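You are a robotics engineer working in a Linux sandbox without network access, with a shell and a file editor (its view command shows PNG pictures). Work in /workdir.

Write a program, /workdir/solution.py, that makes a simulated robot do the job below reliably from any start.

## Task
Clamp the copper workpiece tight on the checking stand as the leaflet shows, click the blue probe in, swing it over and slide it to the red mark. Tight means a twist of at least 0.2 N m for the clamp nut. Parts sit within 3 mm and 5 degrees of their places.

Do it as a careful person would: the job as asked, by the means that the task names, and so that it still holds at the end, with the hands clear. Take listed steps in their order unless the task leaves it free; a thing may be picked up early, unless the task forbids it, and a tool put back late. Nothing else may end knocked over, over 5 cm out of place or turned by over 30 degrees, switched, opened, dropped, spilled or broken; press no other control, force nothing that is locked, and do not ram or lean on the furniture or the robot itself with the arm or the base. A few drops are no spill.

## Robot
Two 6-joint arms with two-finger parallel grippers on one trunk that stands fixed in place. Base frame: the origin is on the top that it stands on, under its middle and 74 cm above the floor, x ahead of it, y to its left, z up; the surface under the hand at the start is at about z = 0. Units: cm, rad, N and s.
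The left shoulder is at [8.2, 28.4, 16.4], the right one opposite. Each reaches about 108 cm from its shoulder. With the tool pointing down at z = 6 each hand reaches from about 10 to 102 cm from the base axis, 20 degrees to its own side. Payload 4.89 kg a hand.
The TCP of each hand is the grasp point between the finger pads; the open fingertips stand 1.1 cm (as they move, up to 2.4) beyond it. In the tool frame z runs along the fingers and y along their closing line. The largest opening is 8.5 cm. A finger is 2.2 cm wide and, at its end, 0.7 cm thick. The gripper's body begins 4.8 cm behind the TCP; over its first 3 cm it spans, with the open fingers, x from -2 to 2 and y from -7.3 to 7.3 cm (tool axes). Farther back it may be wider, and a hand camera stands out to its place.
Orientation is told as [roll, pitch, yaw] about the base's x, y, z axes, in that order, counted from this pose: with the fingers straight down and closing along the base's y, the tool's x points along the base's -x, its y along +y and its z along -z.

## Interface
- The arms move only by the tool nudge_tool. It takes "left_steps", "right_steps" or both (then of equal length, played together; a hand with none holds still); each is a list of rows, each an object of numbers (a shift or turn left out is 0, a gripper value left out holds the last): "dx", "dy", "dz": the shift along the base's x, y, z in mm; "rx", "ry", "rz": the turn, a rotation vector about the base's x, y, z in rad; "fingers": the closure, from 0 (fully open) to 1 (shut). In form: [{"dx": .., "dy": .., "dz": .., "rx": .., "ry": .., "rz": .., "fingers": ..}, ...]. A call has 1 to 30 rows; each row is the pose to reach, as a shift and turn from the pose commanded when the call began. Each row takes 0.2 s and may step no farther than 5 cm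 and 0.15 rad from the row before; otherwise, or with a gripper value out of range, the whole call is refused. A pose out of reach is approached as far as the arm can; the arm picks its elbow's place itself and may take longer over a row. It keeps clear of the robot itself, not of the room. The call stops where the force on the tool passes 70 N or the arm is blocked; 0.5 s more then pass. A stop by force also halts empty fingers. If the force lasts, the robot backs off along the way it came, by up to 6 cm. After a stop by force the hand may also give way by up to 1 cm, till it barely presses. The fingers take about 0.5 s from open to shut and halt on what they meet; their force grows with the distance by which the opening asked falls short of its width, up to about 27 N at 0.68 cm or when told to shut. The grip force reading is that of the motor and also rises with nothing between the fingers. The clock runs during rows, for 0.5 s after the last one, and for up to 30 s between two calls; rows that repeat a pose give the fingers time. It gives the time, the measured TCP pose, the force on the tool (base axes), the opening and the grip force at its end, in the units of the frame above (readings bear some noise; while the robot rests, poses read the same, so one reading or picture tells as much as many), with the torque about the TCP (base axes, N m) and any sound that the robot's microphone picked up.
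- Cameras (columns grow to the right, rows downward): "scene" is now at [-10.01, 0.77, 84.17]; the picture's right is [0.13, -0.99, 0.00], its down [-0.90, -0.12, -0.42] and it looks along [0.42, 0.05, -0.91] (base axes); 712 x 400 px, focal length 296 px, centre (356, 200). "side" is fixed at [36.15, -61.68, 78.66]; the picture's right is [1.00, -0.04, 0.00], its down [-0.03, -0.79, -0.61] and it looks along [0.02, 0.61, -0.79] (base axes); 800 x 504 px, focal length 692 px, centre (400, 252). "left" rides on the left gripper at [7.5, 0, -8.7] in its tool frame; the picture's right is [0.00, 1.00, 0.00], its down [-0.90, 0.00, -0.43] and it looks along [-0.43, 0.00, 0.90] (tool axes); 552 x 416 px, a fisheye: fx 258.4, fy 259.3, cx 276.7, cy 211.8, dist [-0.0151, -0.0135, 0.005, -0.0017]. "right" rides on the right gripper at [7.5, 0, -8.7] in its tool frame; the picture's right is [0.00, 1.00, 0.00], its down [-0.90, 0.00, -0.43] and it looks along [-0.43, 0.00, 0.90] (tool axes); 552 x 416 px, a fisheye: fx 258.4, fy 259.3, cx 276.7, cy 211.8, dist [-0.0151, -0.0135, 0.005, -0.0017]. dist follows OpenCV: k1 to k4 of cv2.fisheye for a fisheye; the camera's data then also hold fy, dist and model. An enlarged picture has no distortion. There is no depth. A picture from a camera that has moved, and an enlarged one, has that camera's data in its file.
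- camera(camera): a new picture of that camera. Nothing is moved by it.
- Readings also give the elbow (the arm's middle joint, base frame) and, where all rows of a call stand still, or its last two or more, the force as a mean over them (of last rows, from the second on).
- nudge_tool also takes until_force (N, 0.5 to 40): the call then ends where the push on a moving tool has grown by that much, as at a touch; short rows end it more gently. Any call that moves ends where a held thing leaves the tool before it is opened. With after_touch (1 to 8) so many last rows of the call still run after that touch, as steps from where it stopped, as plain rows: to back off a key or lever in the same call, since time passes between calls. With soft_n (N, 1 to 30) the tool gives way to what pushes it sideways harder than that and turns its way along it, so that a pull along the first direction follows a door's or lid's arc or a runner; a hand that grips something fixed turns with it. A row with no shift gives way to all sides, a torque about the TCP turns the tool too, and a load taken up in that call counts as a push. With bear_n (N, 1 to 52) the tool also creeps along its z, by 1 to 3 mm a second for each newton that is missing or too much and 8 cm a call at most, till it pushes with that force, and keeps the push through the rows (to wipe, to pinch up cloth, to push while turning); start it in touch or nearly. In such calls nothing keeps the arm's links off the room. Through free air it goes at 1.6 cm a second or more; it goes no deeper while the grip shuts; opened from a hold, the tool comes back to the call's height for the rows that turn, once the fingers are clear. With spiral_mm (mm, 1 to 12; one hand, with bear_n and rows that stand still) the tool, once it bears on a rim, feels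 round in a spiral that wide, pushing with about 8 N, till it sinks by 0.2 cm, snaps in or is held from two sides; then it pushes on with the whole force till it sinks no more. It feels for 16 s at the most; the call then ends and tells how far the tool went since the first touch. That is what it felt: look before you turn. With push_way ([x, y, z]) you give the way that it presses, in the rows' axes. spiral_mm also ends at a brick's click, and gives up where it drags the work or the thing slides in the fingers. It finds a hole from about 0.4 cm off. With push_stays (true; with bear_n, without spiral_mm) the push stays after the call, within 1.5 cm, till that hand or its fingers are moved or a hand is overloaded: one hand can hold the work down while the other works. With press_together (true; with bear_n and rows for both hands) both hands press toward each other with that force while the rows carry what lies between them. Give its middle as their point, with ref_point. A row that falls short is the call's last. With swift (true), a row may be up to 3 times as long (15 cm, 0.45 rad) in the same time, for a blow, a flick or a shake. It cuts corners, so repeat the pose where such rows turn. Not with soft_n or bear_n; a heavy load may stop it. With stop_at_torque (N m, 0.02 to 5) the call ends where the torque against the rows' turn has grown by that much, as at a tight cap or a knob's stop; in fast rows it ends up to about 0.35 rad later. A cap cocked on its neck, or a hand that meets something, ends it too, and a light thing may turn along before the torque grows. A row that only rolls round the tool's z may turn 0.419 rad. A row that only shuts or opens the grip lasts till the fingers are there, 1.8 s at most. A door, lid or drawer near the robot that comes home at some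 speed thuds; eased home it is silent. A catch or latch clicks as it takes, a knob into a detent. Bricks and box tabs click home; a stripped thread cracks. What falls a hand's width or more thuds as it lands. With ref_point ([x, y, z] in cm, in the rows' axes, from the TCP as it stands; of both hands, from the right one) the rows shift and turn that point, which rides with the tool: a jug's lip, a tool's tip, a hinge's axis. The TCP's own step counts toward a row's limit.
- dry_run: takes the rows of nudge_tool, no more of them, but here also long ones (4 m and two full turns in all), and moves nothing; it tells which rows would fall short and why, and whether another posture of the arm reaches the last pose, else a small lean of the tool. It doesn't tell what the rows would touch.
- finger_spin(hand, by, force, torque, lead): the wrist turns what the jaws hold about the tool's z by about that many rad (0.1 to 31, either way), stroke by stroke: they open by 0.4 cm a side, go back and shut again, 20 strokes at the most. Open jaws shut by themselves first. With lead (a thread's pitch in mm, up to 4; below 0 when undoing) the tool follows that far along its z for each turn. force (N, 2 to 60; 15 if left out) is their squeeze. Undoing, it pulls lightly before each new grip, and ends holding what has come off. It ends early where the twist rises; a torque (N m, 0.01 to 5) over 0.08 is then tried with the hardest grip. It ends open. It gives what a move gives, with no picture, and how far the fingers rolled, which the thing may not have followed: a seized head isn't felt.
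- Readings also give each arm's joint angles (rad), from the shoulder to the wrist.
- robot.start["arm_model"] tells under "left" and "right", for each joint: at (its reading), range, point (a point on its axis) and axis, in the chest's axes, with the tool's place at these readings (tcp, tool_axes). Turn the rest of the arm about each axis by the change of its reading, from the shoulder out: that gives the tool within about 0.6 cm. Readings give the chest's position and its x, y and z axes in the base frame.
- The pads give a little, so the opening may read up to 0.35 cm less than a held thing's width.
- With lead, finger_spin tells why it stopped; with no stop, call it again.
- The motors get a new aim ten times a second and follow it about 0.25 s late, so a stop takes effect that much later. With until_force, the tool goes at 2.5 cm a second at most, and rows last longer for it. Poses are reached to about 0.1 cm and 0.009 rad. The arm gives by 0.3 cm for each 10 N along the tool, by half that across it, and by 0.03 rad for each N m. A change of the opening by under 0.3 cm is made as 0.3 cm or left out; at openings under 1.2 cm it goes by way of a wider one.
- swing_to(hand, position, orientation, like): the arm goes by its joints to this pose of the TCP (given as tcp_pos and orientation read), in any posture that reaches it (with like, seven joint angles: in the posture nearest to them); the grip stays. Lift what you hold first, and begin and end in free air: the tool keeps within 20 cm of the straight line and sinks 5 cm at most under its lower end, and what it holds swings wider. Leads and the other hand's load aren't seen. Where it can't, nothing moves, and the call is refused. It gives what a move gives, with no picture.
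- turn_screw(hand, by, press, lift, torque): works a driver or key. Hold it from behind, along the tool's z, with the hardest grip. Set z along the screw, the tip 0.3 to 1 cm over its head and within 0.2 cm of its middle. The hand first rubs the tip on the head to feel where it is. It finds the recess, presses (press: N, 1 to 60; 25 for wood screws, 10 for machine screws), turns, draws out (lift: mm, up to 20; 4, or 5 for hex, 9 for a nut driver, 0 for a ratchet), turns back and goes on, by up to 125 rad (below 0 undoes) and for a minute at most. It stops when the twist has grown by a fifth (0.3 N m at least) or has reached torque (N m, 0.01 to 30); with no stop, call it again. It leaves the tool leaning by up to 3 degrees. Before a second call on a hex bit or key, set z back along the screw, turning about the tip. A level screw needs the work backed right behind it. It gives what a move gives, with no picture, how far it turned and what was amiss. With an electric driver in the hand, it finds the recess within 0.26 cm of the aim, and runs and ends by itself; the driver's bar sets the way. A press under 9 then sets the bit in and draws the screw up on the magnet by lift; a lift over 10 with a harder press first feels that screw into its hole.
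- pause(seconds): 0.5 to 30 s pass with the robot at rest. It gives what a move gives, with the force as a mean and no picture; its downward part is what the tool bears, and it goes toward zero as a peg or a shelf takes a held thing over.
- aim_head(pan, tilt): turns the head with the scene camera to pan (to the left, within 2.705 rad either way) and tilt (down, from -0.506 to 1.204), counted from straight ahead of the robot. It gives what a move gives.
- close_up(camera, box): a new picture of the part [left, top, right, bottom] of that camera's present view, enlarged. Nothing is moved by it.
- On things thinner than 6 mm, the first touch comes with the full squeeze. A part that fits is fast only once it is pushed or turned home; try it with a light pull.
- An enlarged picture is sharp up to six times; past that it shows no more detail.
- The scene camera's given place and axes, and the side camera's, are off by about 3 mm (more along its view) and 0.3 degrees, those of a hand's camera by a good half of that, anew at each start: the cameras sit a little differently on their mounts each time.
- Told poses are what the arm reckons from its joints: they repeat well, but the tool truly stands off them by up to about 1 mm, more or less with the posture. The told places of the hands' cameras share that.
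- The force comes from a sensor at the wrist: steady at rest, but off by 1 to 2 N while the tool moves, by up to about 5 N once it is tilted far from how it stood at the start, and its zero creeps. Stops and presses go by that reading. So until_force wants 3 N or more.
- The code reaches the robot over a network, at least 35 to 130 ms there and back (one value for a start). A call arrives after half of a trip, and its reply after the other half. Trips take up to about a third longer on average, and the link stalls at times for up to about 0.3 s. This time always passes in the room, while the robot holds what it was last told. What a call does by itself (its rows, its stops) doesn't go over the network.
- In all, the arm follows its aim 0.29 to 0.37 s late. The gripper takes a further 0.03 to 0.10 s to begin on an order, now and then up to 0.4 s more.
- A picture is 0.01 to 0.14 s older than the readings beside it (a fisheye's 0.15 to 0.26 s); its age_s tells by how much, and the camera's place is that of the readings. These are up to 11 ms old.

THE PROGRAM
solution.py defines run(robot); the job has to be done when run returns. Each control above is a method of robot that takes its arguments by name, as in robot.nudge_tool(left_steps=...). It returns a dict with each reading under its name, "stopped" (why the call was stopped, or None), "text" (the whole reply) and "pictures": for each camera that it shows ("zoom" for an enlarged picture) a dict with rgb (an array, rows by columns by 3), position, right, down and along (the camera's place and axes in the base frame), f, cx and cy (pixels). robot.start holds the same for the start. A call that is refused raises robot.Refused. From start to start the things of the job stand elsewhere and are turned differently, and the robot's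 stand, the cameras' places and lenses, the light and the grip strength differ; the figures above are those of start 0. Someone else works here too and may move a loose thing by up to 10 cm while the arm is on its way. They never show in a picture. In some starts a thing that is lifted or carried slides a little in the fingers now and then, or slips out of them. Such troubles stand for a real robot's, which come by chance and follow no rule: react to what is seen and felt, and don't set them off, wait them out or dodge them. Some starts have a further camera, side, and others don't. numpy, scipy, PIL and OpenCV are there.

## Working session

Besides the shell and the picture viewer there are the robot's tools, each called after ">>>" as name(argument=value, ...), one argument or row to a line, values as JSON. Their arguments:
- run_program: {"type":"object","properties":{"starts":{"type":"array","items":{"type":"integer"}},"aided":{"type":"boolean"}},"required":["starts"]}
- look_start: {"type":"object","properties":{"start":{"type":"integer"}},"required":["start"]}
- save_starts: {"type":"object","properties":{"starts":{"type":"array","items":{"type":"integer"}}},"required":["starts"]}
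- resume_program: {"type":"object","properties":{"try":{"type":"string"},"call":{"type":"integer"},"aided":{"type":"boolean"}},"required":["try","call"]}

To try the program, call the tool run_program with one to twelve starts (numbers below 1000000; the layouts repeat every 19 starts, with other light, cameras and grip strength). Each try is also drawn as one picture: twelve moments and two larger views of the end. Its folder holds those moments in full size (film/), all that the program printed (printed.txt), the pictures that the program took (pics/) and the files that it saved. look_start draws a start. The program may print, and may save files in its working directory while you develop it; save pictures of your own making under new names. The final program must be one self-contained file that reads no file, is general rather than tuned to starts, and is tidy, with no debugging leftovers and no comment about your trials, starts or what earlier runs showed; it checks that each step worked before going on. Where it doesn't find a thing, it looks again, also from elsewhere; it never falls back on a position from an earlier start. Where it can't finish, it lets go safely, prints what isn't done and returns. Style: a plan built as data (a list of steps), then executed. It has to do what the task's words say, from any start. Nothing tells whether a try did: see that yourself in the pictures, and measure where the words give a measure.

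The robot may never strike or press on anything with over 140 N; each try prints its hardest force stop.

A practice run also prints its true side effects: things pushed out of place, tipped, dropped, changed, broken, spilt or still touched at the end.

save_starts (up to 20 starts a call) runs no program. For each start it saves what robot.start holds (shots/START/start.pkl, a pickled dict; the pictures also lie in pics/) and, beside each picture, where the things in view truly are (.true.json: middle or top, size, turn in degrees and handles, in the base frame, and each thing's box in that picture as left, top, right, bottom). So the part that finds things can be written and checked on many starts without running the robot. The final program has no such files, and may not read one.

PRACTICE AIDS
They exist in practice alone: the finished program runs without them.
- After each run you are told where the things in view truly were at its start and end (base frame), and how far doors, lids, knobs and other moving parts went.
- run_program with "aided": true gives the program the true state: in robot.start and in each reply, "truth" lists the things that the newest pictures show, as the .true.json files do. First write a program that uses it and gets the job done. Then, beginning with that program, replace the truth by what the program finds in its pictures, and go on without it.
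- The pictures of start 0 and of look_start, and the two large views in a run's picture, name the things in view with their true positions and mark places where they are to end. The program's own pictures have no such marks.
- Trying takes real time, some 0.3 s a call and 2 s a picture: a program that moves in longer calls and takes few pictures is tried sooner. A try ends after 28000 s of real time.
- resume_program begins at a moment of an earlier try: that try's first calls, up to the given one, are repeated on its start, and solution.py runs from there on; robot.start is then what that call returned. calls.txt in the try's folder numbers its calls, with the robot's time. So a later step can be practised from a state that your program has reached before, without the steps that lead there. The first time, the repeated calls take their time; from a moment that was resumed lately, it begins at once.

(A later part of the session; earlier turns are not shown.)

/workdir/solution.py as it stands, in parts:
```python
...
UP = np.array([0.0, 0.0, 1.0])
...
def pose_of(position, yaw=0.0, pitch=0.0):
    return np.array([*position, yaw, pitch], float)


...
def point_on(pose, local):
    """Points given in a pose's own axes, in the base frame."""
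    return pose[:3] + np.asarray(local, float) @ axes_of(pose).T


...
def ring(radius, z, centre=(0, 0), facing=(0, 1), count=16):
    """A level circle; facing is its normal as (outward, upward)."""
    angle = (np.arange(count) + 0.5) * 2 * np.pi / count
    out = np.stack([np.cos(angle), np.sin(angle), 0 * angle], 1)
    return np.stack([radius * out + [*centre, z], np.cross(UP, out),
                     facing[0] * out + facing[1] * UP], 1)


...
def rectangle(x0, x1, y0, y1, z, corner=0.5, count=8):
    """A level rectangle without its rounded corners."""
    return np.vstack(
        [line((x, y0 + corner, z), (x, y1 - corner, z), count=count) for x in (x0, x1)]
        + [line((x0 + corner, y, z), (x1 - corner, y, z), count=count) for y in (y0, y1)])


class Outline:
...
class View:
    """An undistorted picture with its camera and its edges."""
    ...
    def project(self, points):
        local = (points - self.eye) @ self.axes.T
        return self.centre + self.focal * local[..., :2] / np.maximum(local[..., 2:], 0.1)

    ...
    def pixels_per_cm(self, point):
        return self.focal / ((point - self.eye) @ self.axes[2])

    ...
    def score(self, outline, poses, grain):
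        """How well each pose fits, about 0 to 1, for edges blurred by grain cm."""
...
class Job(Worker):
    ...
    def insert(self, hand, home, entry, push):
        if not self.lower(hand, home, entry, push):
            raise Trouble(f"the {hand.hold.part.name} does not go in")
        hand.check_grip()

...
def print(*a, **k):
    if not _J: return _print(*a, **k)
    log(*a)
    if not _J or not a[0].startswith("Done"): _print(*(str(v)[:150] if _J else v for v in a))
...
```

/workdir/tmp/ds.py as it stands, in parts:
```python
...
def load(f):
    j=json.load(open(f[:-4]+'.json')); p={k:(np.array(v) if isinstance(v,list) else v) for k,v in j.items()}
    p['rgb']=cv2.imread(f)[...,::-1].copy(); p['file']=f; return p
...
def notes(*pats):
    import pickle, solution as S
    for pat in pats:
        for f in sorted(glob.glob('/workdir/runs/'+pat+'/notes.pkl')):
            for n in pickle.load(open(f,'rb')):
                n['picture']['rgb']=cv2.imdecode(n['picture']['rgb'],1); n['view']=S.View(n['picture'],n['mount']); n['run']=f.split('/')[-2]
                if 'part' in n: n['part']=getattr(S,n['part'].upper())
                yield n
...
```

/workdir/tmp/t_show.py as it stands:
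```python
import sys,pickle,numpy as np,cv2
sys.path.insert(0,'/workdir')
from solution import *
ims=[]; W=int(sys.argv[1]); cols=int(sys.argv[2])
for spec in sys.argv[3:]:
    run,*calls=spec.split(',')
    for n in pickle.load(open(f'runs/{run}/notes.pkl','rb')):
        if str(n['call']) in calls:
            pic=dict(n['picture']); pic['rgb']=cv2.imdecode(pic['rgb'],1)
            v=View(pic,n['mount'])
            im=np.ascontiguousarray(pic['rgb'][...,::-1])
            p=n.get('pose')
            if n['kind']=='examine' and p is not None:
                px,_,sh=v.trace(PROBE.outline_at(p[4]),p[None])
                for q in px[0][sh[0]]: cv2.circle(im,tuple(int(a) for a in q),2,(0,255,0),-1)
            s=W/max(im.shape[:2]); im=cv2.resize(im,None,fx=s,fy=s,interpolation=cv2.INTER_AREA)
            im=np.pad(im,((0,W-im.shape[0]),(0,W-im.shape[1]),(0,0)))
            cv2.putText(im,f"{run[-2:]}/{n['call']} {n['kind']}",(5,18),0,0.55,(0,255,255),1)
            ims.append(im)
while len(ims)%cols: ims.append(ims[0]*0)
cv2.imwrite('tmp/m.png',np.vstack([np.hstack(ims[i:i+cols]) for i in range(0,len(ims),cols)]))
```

```bash
cd /workdir; f() { grep -A${3:-400} "$2" runs/067_start$1/log.txt | grep -v "look round.*\[\]$" | grep -v "approach .* 22\.  " | sed -E 's/ (workpiece|nut|washer|pin) \[\([^]]*\]\)(, \([^]]*\]\))*\]//g; s/  +/ /g' | cut -c1-150 | head -$4; }; echo == 72; f 72 "DROP probe" 400 42; for s in 75 77 78 81; do echo == $s; f $s "DROP probe" 400 18 | grep -v seated; done
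```

```text
== 72
[84 148] =========== DROP probe [ 32.67 -23.96 23.05 -0. 0.01] 9 12
[85 149] HEARD nudge_tool ['heard: thud']
[88 153] Setback while trying to put the probe in its socket: dropped for a test.
[95 159] seated probe 0.32 [ 0.01 -0.14 -0.6 0. 0. ]
[99 166] seated probe 0.18 [-0.04 0.02 -0.22 0. 0. ]
[103 175] seated probe 0.22 [-0.02 0.07 0.14 0. 0. ]
[117 186] survey probe [(0.91, [29.1, -22.8, 1.2, 2.8, 1.6]), (0.57, [26.9, -22.0, 1.2, -0.3, 1.6])]
[125 226] look round [ 32.66 -23.97 0. ] [(0.91, [29.1, -22.8, 1.2, 2.8, 1.6]), (0.57, [26.9, -22.0, 1.2, -0.3, 1.6])]
[129 233] approach right [ 29.08 -22.83 2.79 -0.34 0. ] room 0.76 cost 12.84 try 0
[131 234] examine probe 0.96 [ 29.1 -22.74 1.15 2.8 1.57] [ 0.02 0.09 0. -0. 0. ] []
[139 248] gripped [ 29.11 -22.79 2.8 -0.35 0.01] [ 0.01 -0.05 0.01 -0. 0.01] 2.28 [-0.3 0. 0.7] [0.1, 34.9]
[142 251] hold probe [-0.02 0. -1.65 3.14 1.58] sunk 0.73 [-0.07 -0.01 0.09 0. -0. ] askew 0.72 [-0.07 -0.01 0.09 0. -0.01] False
[142 251] no approach right [ 23.04 -29.34 6.81 -7.14 1.57] tries 0 room 0.53
[146 263] approach right [36. 17.91 3.01 -1.57 0. ] room 0.96 cost 1.01 try 0
[148 264] hold probe [-0.09 -0. -1.56 3.14 1.57] sunk 0.72 [-0. 0.07 0.01 0. -0. ] askew 0.72 [-0. 0.07 0.01 0. -0. ] False
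[154 277] touch [0.01 0.03 0.1 0.01 0. ] [-0.1 0.3 0.3] True
[155 279] press [0.01 0.08 0.09 0. 0. ] [-0.1 -0.4 3.6] False
[156 280] set down [36.04 17.95 1.3 1.57 1.57] [ 0.1 0.4 -0.3]
[166 298] approach left [36.03 22.03 2.86 1.57 0.8 ] room 0.87 cost 0.63 try 0
[168 300] examine probe 1.03 [35.98 17.88 1.15 1.58 1.57] [-0.06 -0.07 0. 0. 0. ] []
[176 314] gripped [35.93 21.96 2.86 1.57 0.8 ] [-0.02 0. 0. -0.01 -0. ] 2.24 [1. 0.9 1. ] [34.5, 0.1]
[179 317] hold probe [-1.61 -0. -4.12 0. 0.77] sunk 0.68 [ 0.35 -0.06 -0.38 0. 0. ] askew 0.71 [ 0.12 -0.06 -0.14 0. -0.07] True
[184 335] approach left [ 33.42 -19.84 13.9 -1. -0.77] room 3.31 cost 0.1 try 0
[186 336] hold probe [-1.26 -0. -4.5 0. 0.77] sunk 0.51 [-0.03 -0.03 -0.05 0. -0. ] askew 0.67 [ 0.2 -0.03 -0.5 0. -0.02] True
[188 343] swing arm 0.81 [ 0.01 -0.07 0. 1.4 0. ] 80.0
[188 343] slide 0.68 [ 0.02 -0.08 0. 0. 0. ]
[195 355] touch [-0.03 0.04 2.35 -0. 0. ] [ 0.2 -0.4 1.2] True
[198 359] hold probe [-1.06 -0. -4.99 0. 0.76] sunk 0.63 [ 0.04 -0.06 -0.14 0. 0.01] askew 0.61 [ 0.04 -0.06 -0.14 0. 0.01] False
[199 373] STOP nudge_tool stopped in row 8 (left hand): it sank and bears again, or is held from two sides; the commanded pose is now the measured one
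[199 373] spiral [ 0.29 -0.25 1.53 0. 0.01] [ 0.4 -0.8 1.4] stopped in row 8 (left hand): it sank and bears again, or is held from two sides; the comm
[201 380] STOP nudge_tool stopped in row 8 (left hand): it sank and bears again, or is held from two sides; the commanded pose is now the measured one
[201 380] spiral [ 0.31 -0.36 -0.27 0. -0. ] [-0.2 -0.5 2. ] stopped in row 8 (left hand): it sank and bears again, or is held from two sides; the com
[202 382] press [ 0.3 -0.36 -0.3 0. -0.01] [-0.4 0.1 7. ] False
[205 386] HEARD nudge_tool ['heard: snap']
[205 386] click [ 0.27 -0.56 -0.45 -0. -0.03] [-4. -1.5 22.8]
[212 394] seated probe 0.34 [ 0.02 0.02 -0.05 0. 0. ]
[216 398] seated probe 0.02 [0.02 0.05 0.14 0. 0. ]
[220 404] seated probe 0.14 [ 0.14 -0.01 0.12 0. 0. ]
[220 404] Setback while trying to put the probe in its socket: the probe is not in its place.
[230 420] seated probe 0.07 [-0.03 0.08 4.66 0. 0. ]
[234 426] seated probe 0.08 [-0.04 0.03 2.63 0. 0. ]
[238 434] seated probe 0.23 [ 0.03 -0.03 2.6 0. 0. ]
== 75
[84 151] =========== DROP probe [ 30.21 -27.48 23.02 -0. -0.01] 7 12
[85 152] HEARD nudge_tool ['heard: thud']
[86 154] HEARD pause ['heard: thud']
[88 156] Setback while trying to put the probe in its socket: dropped for a test.
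[104 168] survey probe [(0.62, [28.5, -31.1, 1.2, -2.1, 1.6])]
[112 209] look round [ 30.2 -27.47 0. ] [(0.72, [28.2, -30.8, 1.2, -2.1, 1.6])]
[113 212] no approach right [ 28.2 -30.81 2.79 -8.39 0. ] tries 0 room -0.01
[114 213] no approach right [ 28.2 -30.81 2.79 -8.39 0. ] tries 0 room 0.08
[116 215] no approach right [ 28.2 -30.81 2.79 -8.39 0. ] tries 1 room 0.14
[119 220] no approach left [ 28.2 -30.81 2.79 -8.39 0. ] tries 0 room -0.01
[120 221] no approach left [ 28.2 -30.81 2.79 -8.39 0. ] tries 0 room 0.08
[122 223] no approach left [ 28.2 -30.81 2.79 -8.39 0. ] tries 1 room 0.14
[140 241] look round [ 36.13 -25.93 0. ] [(0.51, [28.2, -30.8, 1.2, -2.1, 1.6]), (0.49, [27.0, -32.9, 1.2, -2.1, 1.6])]
[141 245] no approach right [ 28.21 -30.8 2.79 -8.39 0. ] tries 0 room -0.03
[142 246] no approach right [ 28.21 -30.8 2.79 -8.39 0. ] tries 0 room 0.06
[144 248] no approach right [ 28.21 -30.8 2.79 -8.39 0. ] tries 1 room 0.12
[147 253] no approach left [ 28.21 -30.8 2.79 -8.39 0. ] tries 0 room -0.03
[148 254] no approach left [ 28.21 -30.8 2.79 -8.39 0. ] tries 0 room 0.06
== 77
[84 140] =========== DROP probe [ 39.69 -22.88 23.1 -0. -0.01] 9 12
[85 141] HEARD nudge_tool ['heard: thud']
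[88 144] Setback while trying to put the probe in its socket: dropped for a test.
[117 178] survey probe [(0.68, [31.3, -25.0, 1.2, -1.8, 1.6])]
[125 206] look round [ 39.7 -22.88 0. ] [(0.9, [31.4, -24.7, 1.2, -1.8, 1.6]), (0.53, [31.1, -26.4, 1.2, -1.8, 1.6])]
[126 210] no approach right [ 31.44 -24.66 2.79 -8.06 0. ] tries 0 room -0.03
[127 211] no approach right [ 31.44 -24.66 2.79 -8.06 0. ] tries 0 room -0.05
[128 213] no approach right [ 31.44 -24.66 2.79 -8.06 0. ] tries 0 room -0.05
[131 218] no approach left [ 31.44 -24.66 2.79 -8.06 0. ] tries 0 room -0.03
[132 219] no approach left [ 31.44 -24.66 2.79 -8.06 0. ] tries 0 room -0.05
[133 221] no approach left [ 31.44 -24.66 2.79 -8.06 0. ] tries 0 room -0.05
[134 222] no approach right [ 31.08 -26.35 2.79 -8.06 0. ] tries 0 room -1.54
[135 223] no approach right [ 31.08 -26.35 2.79 -8.06 0. ] tries 0 room -1.41
[136 225] no approach right [ 31.08 -26.35 2.79 -8.06 0. ] tries 0 room -1.3
[137 226] no approach left [ 31.08 -26.35 2.79 -8.06 0. ] tries 0 room -1.54
== 78
[84 134] =========== DROP probe [ 33.27 -22.56 23.12 0. -0. ] 7 12
[85 135] HEARD nudge_tool ['heard: thud']
[88 139] Setback while trying to put the probe in its socket: dropped for a test.
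[104 150] survey probe [(0.54, [32.2, -24.2, 1.2, -2.4, 1.6])]
[112 177] look round [ 33.27 -22.55 0. ] [(0.82, [32.1, -23.9, 1.2, -2.3, 1.6]), (0.53, [30.5, -25.6, 1.2, 0.8, 1.6])]
[113 181] no approach right [ 32.07 -23.89 2.79 -8.61 0. ] tries 0 room -0.98
[114 182] no approach right [ 32.07 -23.89 2.79 -8.61 0. ] tries 0 room -0.8
[115 183] no approach right [ 32.07 -23.89 2.79 -8.61 0. ] tries 0 room -0.69
[118 188] no approach left [ 32.07 -23.89 2.79 -8.61 0. ] tries 0 room -0.98
[119 189] no approach left [ 32.07 -23.89 2.79 -8.61 0. ] tries 0 room -0.8
[120 190] no approach left [ 32.07 -23.89 2.79 -8.61 0. ] tries 0 room -0.69
[121 191] no approach right [ 30.46 -25.62 2.79 -5.47 0. ] tries 0 room -0.84
[122 192] no approach right [ 30.46 -25.62 2.79 -5.47 0. ] tries 0 room -0.65
[123 193] no approach right [ 30.46 -25.62 2.79 -5.47 0. ] tries 0 room -0.54
[124 195] no approach left [ 30.46 -25.62 2.79 -5.47 0. ] tries 0 room -0.84
[125 196] no approach left [ 30.46 -25.62 2.79 -5.47 0. ] tries 0 room -0.65
[126 197] no approach left [ 30.46 -25.62 2.79 -5.47 0. ] tries 0 room -0.54
[144 215] look round [ 41.28 -21.03 0. ] [(0.61, [32.1, -23.9, 1.2, -2.3, 1.6])]
== 81
[84 135] =========== DROP probe [ 36.34 -14.11 23.21 0.01 -0. ] 10 12
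[88 140] Setback while trying to put the probe in its socket: dropped for a test.
[117 172] survey probe []
[259 341] swing arm 0.51 [-0.07 -0.06 0. 1.39 0. ] 79.89
[267 356] swung [ 2.48 -7.85 0.12 0.62 -0.01] [ 0.5 -0.2 0.5] True
[269 359] HEARD nudge_tool ['heard: thud']
[270 360] HEARD pause ['heard: thud']
[271 360] swing arm 0.74 [-0.05 0.01 0. 0.61 0. ] 35.12
[271 360] Setback while trying to put the probe in its socket: the probe is nowhere to be seen.
[288 372] survey probe [(0.66, [20.1, -37.6, 1.2, 0.8, 1.6])]
[296 399] look round [ 34.59 -11.43 0. ] [(0.66, [20.1, -37.6, 1.2, 0.8, 1.6])]
[297 401] no approach right [ 20.12 -37.61 2.79 -5.46 0. ] tries 0 room -2.87
[298 402] no approach right [ 20.12 -37.61 2.79 -5.46 0. ] tries 0 room -2.8
[299 404] no approach right [ 20.12 -37.61 2.79 -5.46 0. ] tries 0 room -2.68
[302 409] no approach left [ 20.12 -37.61 2.79 -5.46 0. ] tries 0 room -2.87
```

```bash
cd /workdir; python3 tmp/t_show.py 400 4 067_start75,112 067_start77,125 067_start78,112 067_start81,95,125,259 067_start72,186,198,212,216,220,238; ls runs/067_start81/film
```

```text
00_0s.png
01_45s.png
02_99s.png
03_170s.png
04_270s.png
05_418s.png
06_643s.png
07_757s.png
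08_933s.png
09_1102s.png
10_1358s.png
11_1589s.png
```

View /workdir/tmp/m.png

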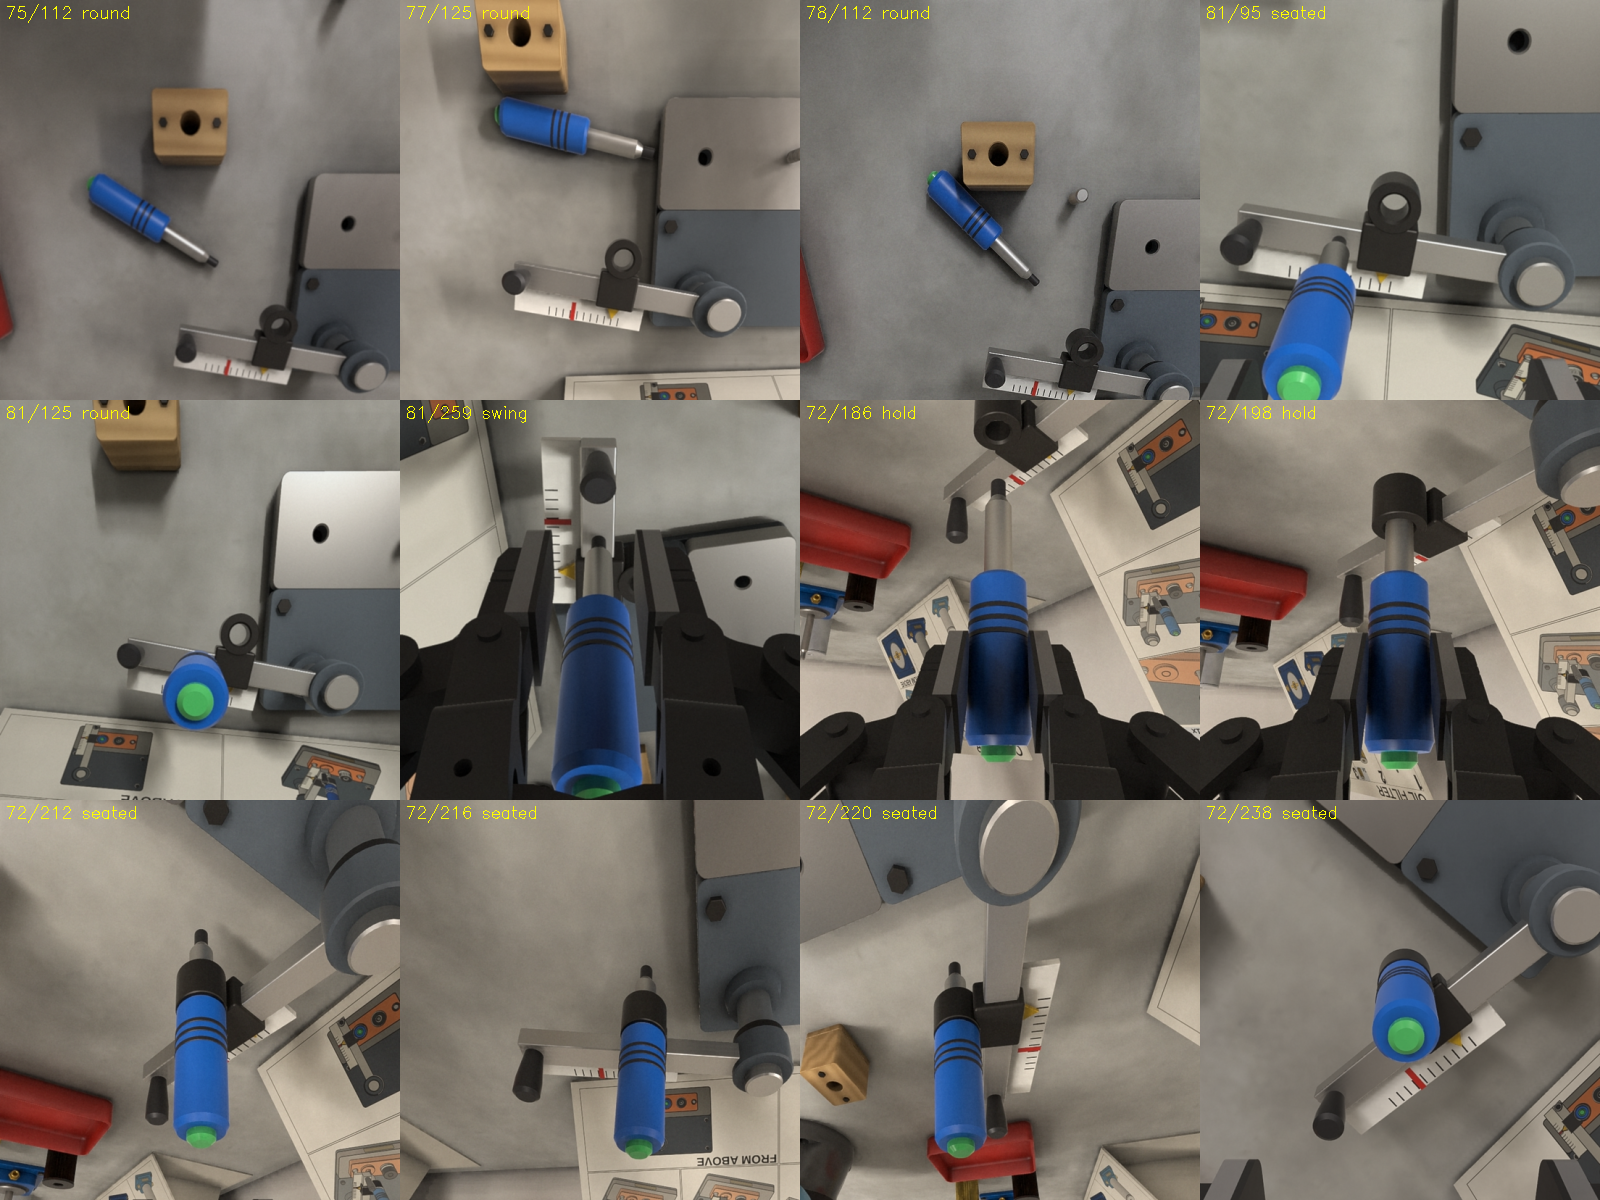

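```bash
cd /workdir; cat > tmp/t_holder.py <<'E'
import sys,pickle,numpy as np,cv2
sys.path.insert(0,'/workdir')
from solution import *
S=[]
for run,calls,c in (('067_start75',(112,140),(22,-28)),('067_start77',(125,),(27,-28)),('067_start78',(112,144),(27,-23)),('063_start69',(938,932),(27,-23))):
    for n in pickle.load(open(f'runs/{run}/notes.pkl','rb')):
        if n['call'] in calls:
            pic=dict(n['picture']); pic['rgb']=cv2.imdecode(pic['rgb'],1)
            S.append((View(pic,n['mount']),pose_of((*c,0))))
best=[]
for a in np.arange(1.2,2.3,.1):
  for b in np.arange(1.8,3,.1):
    for z in np.arange(3.6,5.2,.2):
        o=Outline(rectangle(-a,a,-b,b,z,.3),ring(.65,z))
        best.append((np.mean([v.score(o,p,.08)[0] for v,p in S]),a,b,z))
best.sort(reverse=True); print(np.array(best[:5]))
_,a,b,z=best[0]
ims=[]
for v,p in S:
    im=np.ascontiguousarray(v.picture['rgb'][...,::-1])
    for zz,col in ((z,(0,255,0)),(0,(0,0,255))):
        for q in v.project(point_on(p,rectangle(-a,a,-b,b,zz,.0)[:,0])): cv2.circle(im,tuple(int(t) for t in q),1,col,-1)
    c=v.project(p[:3]+2*UP).astype(int); r=int(5*v.pixels_per_cm(p[:3]+2*UP))
    im=np.pad(im,((400,400),(400,400),(0,0)))[c[1]+400-r:c[1]+400+r,c[0]+400-r:c[0]+400+r]
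    ims.append(cv2.resize(im,(260,260)))
cv2.imwrite('tmp/m.png',np.hstack(ims))
E
python3 tmp/t_holder.py; grep -h HEARD runs/05[29]_*/log.txt | sed 's/.*HEARD//' | sort | uniq -c; grep -h -A1 "HEARD.*snap" runs/05[29]_*/log.txt | grep -v -e HEARD -e '^--' | awk '{print $3}' | sort | uniq -c
```

```text
[[0.68 1.8  2.5  4.2 ]
 [0.67 1.8  2.4  4.2 ]
 [0.59 1.7  2.5  4.2 ]
 [0.58 1.8  2.6  4.2 ]
 [0.58 1.7  2.4  4.2 ]]
     24  nudge_tool ['heard: snap']
     24 click
```

View /workdir/tmp/m.png

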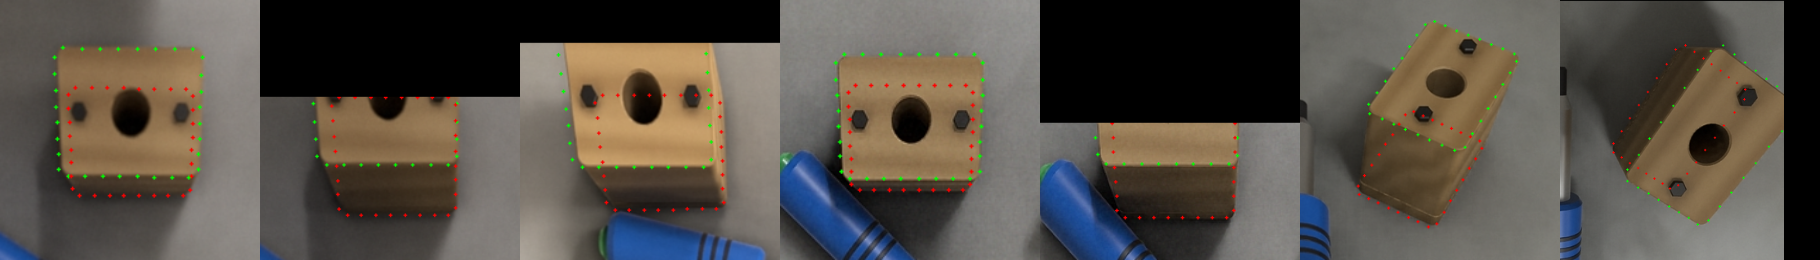

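```bash
cd /workdir; ls; wc -l src/*.py; cat tmp/build.sh; cat tmp/exp.sh
```

```text
pics
runs
shots
solution.py
src
start0
tmp
   95 src/10_geometry.py
  227 src/20_vision.py
   74 src/25_room.py
  176 src/30_things.py
  153 src/40_search.py
  158 src/45_bench.py
  263 src/50_hand.py
  380 src/60_worker.py
  345 src/70_job.py
   45 src/90_plan.py
   45 src/95_dev.py
 1961 total
cd /workdir
if [ "$1" = final ]; then cat $(grep -L DEVFILE src/*.py) | grep -v '#DEV' > solution.py; else cat src/*.py > solution.py; fi
python3 -c "import solution"
# usage: sh tmp/exp.sh file.py  -> solution.py = dev build + experiment overriding run()
cd /workdir; cat src/*.py "$1" > solution.py; python3 -c "import solution"
```

```bash
cd /workdir; cat src/45_bench.py
```

```text
# --------------------------------------------------------------- the bench

ORIGIN = pose_of((0, 0, 0))
TABLE = block(ORIGIN, (-30, 150), (-150, 150), (-5, 0))
TRUNK = [post(ORIGIN, (0, 0), 5.6, 0, 7), block(ORIGIN, (-13, 7.5), (-2.9, 2.9), (7, 9.6)),
         block(ORIGIN, (-13, 1.5), (-2.5, 2.5), (7, 30)),
         *(post(ORIGIN, (6, y), 12.5, 0, 5) for y in (-42, 42))]


def count_near(notes, part, places, reach):
    """How many of these (part, pose) notes on a part lie within reach of each place."""
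    return sum(np.linalg.norm(places[..., :3] - pose[:3], axis=-1) < reach
               for other, pose in notes if other is part)


class Bench:
    """What is known of the things on the table."""

    def __init__(self):
        self.stand = self.leaflet = None
        self.swing = self.travel = 0.0
        self.wood, self.holder = [], []
        self.fitted = []    # (part, pose) of what has been put in place
        self.loose = {}     # for each part still needed, its likely (score, pose) pairs
        self.wanted = [WORKPIECE, PROBE, NUT, WASHER, PIN, PIN]
        self.lost_at = None     # where the part in hand was last known to be
        self.doubted = []   # (part, pose) where a closer look showed nothing
        self.missed = []    # (part, pose) where the fingers shut on nothing
        self.blocked = []   # grips on the way to which the fingers met something
        self.left_at = []   # (part, pose) of what has been set down

    def arm_frame(self, swing=None):
        pivot = moved(self.stand, (*PIVOT, 0))
        return pose_of(pivot[:3], pivot[3] + (self.swing if swing is None else swing))

    def slide_frame(self):
        return moved(self.arm_frame(), (-self.travel, 0, 0))

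    def fixtures(self):
        return [*TRUNK, *stand_solids(self.stand), leaflet_solid(self.leaflet),
                *swing_solids(self.arm_frame(), self.slide_frame())]

    def bounds(self):
        """The table, the things at its ends, and the wall behind the leaflet."""
        ends = self.stand[1] + np.array([[-150, -35], [55, 150]])
        return [TABLE, *(block(ORIGIN, (20, 150), ys, (0, 6)) for ys in ends),
                block(ORIGIN, (self.leaflet[0] + 19, 150), (-150, 150), (0, 150))]

    def parts(self, but_kind=None):
        """The (part, pose) of everything fitted, and of the likeliest loose parts."""
        return self.fitted + [(part, pose) for part, found in self.loose.items() if part is not but_kind
                              for score, pose in found[:self.wanted.count(part)] if score > part.match]

    def solids(self, but=None):
        """Everything that a hand has to keep clear of, but the part at that pose."""
        kept = [solid for part, pose in self.parts() for solid in part.solids(pose)
                if but is None or np.linalg.norm(pose[:3] - but[:3]) > 0.95]
        return self.bounds() + self.fixtures() + self.wood + self.holder + kept

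    def find_fixtures(self, view):
        """Look for the stand and the leaflet; tells whether both show."""
        plate = seeds(view, "slate", AREA, PLATE_TOP, 0.6, 3.5)
        score, stand = find_fixture(view, STAND, plate, around(np.pi, 0.07), 0.35)
        if score < 0.5:
            return False
        behind = level_grid(stand[:2] + np.array([[-2, -25], [26, 25]]), 0, 0.7)
        score, self.leaflet = find_fixture(view, LEAFLET, behind, around(0.35, 0.035), 0.5)
        self.stand = pose_of(stand[:3], wrapped(stand[3]))
        return score > 0.6

    def find_swing_arm(self, view):
        """The (score, frame) of the swing arm."""
        frames = np.array([self.arm_frame(angle) for angle in np.arange(-0.1, 1.6, 0.01)])
        frame = frames[view.score(SWING_ARM, frames, 0.15).argmax()]
        return polished(view, SWING_ARM, frame, [0.1, 0.1, 0, 0.03, 0], 0.12)

    def rank(self, part, found):
        """Keep those of these places of a part that are worth a closer look, the best first."""
        scores = np.array([score - 0.3 * count_near(self.doubted, part, pose, 1.2) for score, pose in found])
        ranked = best_apart(np.array([pose for _, pose in found]), scores, 1.5, 5)
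        self.loose[part] = [(score, pose) for score, pose in ranked if score > part.match - 0.14]

    def floors(self, part):
        """The level tops on which a part may come to lie."""
        slabs = [other.solids(pose)[0] for other, pose in self.parts(part) if other is WORKPIECE]
        flat = [wood for wood in self.wood if not any(wood.is_under(tall.pose[:3]) for tall in self.holder)]
        return [TABLE, stand_solids(self.stand)[0], *flat, *slabs]

    def floor_under(self, part, pose):
        return max(floor.top() for floor in self.floors(part)
                   if floor is TABLE or floor.is_under(pose[:3]) and floor.top() < pose[2])

    def stances(self, part, floors):
        """The ways (floor, height of its middle, pitch) in which a part may rest, likeliest first."""
        perches = [(wood, part.perch, 0) for wood in self.wood if part.perch]
        return [perches] + [[(floor, floor.top() + z, pitch) for floor in floors] for z, pitch in part.rests]

    def search(self, part, views, stances, area=AREA):
        """Likely (score, pose) pairs of a part that rests in one of these ways."""
        solids = self.fixtures() + self.wood
        solids += [solid for other, pose in self.parts(part) for solid in other.solids(pose)]
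        return [pair for view in views for floor, z, pitch in stances
                for pair in find_part(view, part, floor, z, pitch, area,
                                      [solid for solid in solids if solid.top() > floor.top() + 0.1])]

    def search_all(self, part, view, area):
        """Likely (score, pose) pairs of a part, however it rests."""
        return self.search(part, [view], sum(self.stances(part, self.floors(part)), []), area)

    def find_loose(self, overview, tiles):
        """Look for everything that is not in place yet."""
        self.loose = {}
        self.wood = [Solid(pose, (*half, 1.6)) for pose, half in find_wood(overview)]
        for part in dict.fromkeys(self.wanted):
            found = []
            for stances in self.stances(part, [TABLE]):
                found += self.search(part, [overview] if part is WORKPIECE else tiles, stances)
                self.rank(part, found)
                if sum(part.is_sure(score) for score, _ in self.loose[part]) >= self.wanted.count(part):
                    break
        for part, pose in self.parts():
            if part is PROBE and not pose[4] and part in self.wanted:
                self.holder = [post(at_height(pose, 0), (0, 0), 3.2, 0, 4.6)]
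            for wood in self.wood:
                if part is WASHER and wood.is_under(pose[:3]):
                    wood.half = (*wood.half[:2], 1.1)

    def replace(self, part, old, new):
        """Note that a loose part is no longer at one pose, or is now at another."""
        kept = [(score, pose) for score, pose in self.loose.get(part, [])
                if old is None or np.linalg.norm(pose[:2] - old[:2]) > 1.5]
        self.loose[part] = kept if new is None else [(1.0, new)] + kept

    def note_fitted(self, part, pose):
        self.fitted.append((part, pose))
        self.wanted.remove(part)

    def place_of(self, part):
        return next(pose for other, pose in self.fitted if other is part)

    def set_swing(self, swing, travel):
        """Note the arm's angle and the slide's travel; a fitted probe rides along."""
        self.swing, self.travel = swing, travel
        for part, pose in self.fitted:
            if part is PROBE:
                pose[:2] = point_on(self.slide_frame(), (*SOCKET, 0))[:2]

    def follow_socket(self, place):
        """Note the arm's angle and the slide's travel that bring the socket to this place."""
        x, y, _ = (place[:3] - self.arm_frame(0)[:3]) @ axes_of(self.stand)
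        out = np.sqrt(x ** 2 + y ** 2 - SOCKET[1] ** 2)
        self.set_swing(wrapped(np.arctan2(y, x) - np.arctan2(SOCKET[1], -out)), out + SOCKET[0])

    def doubt(self, part, pose):
        self.doubted.append((part, pose))
        self.replace(part, pose, None)
```

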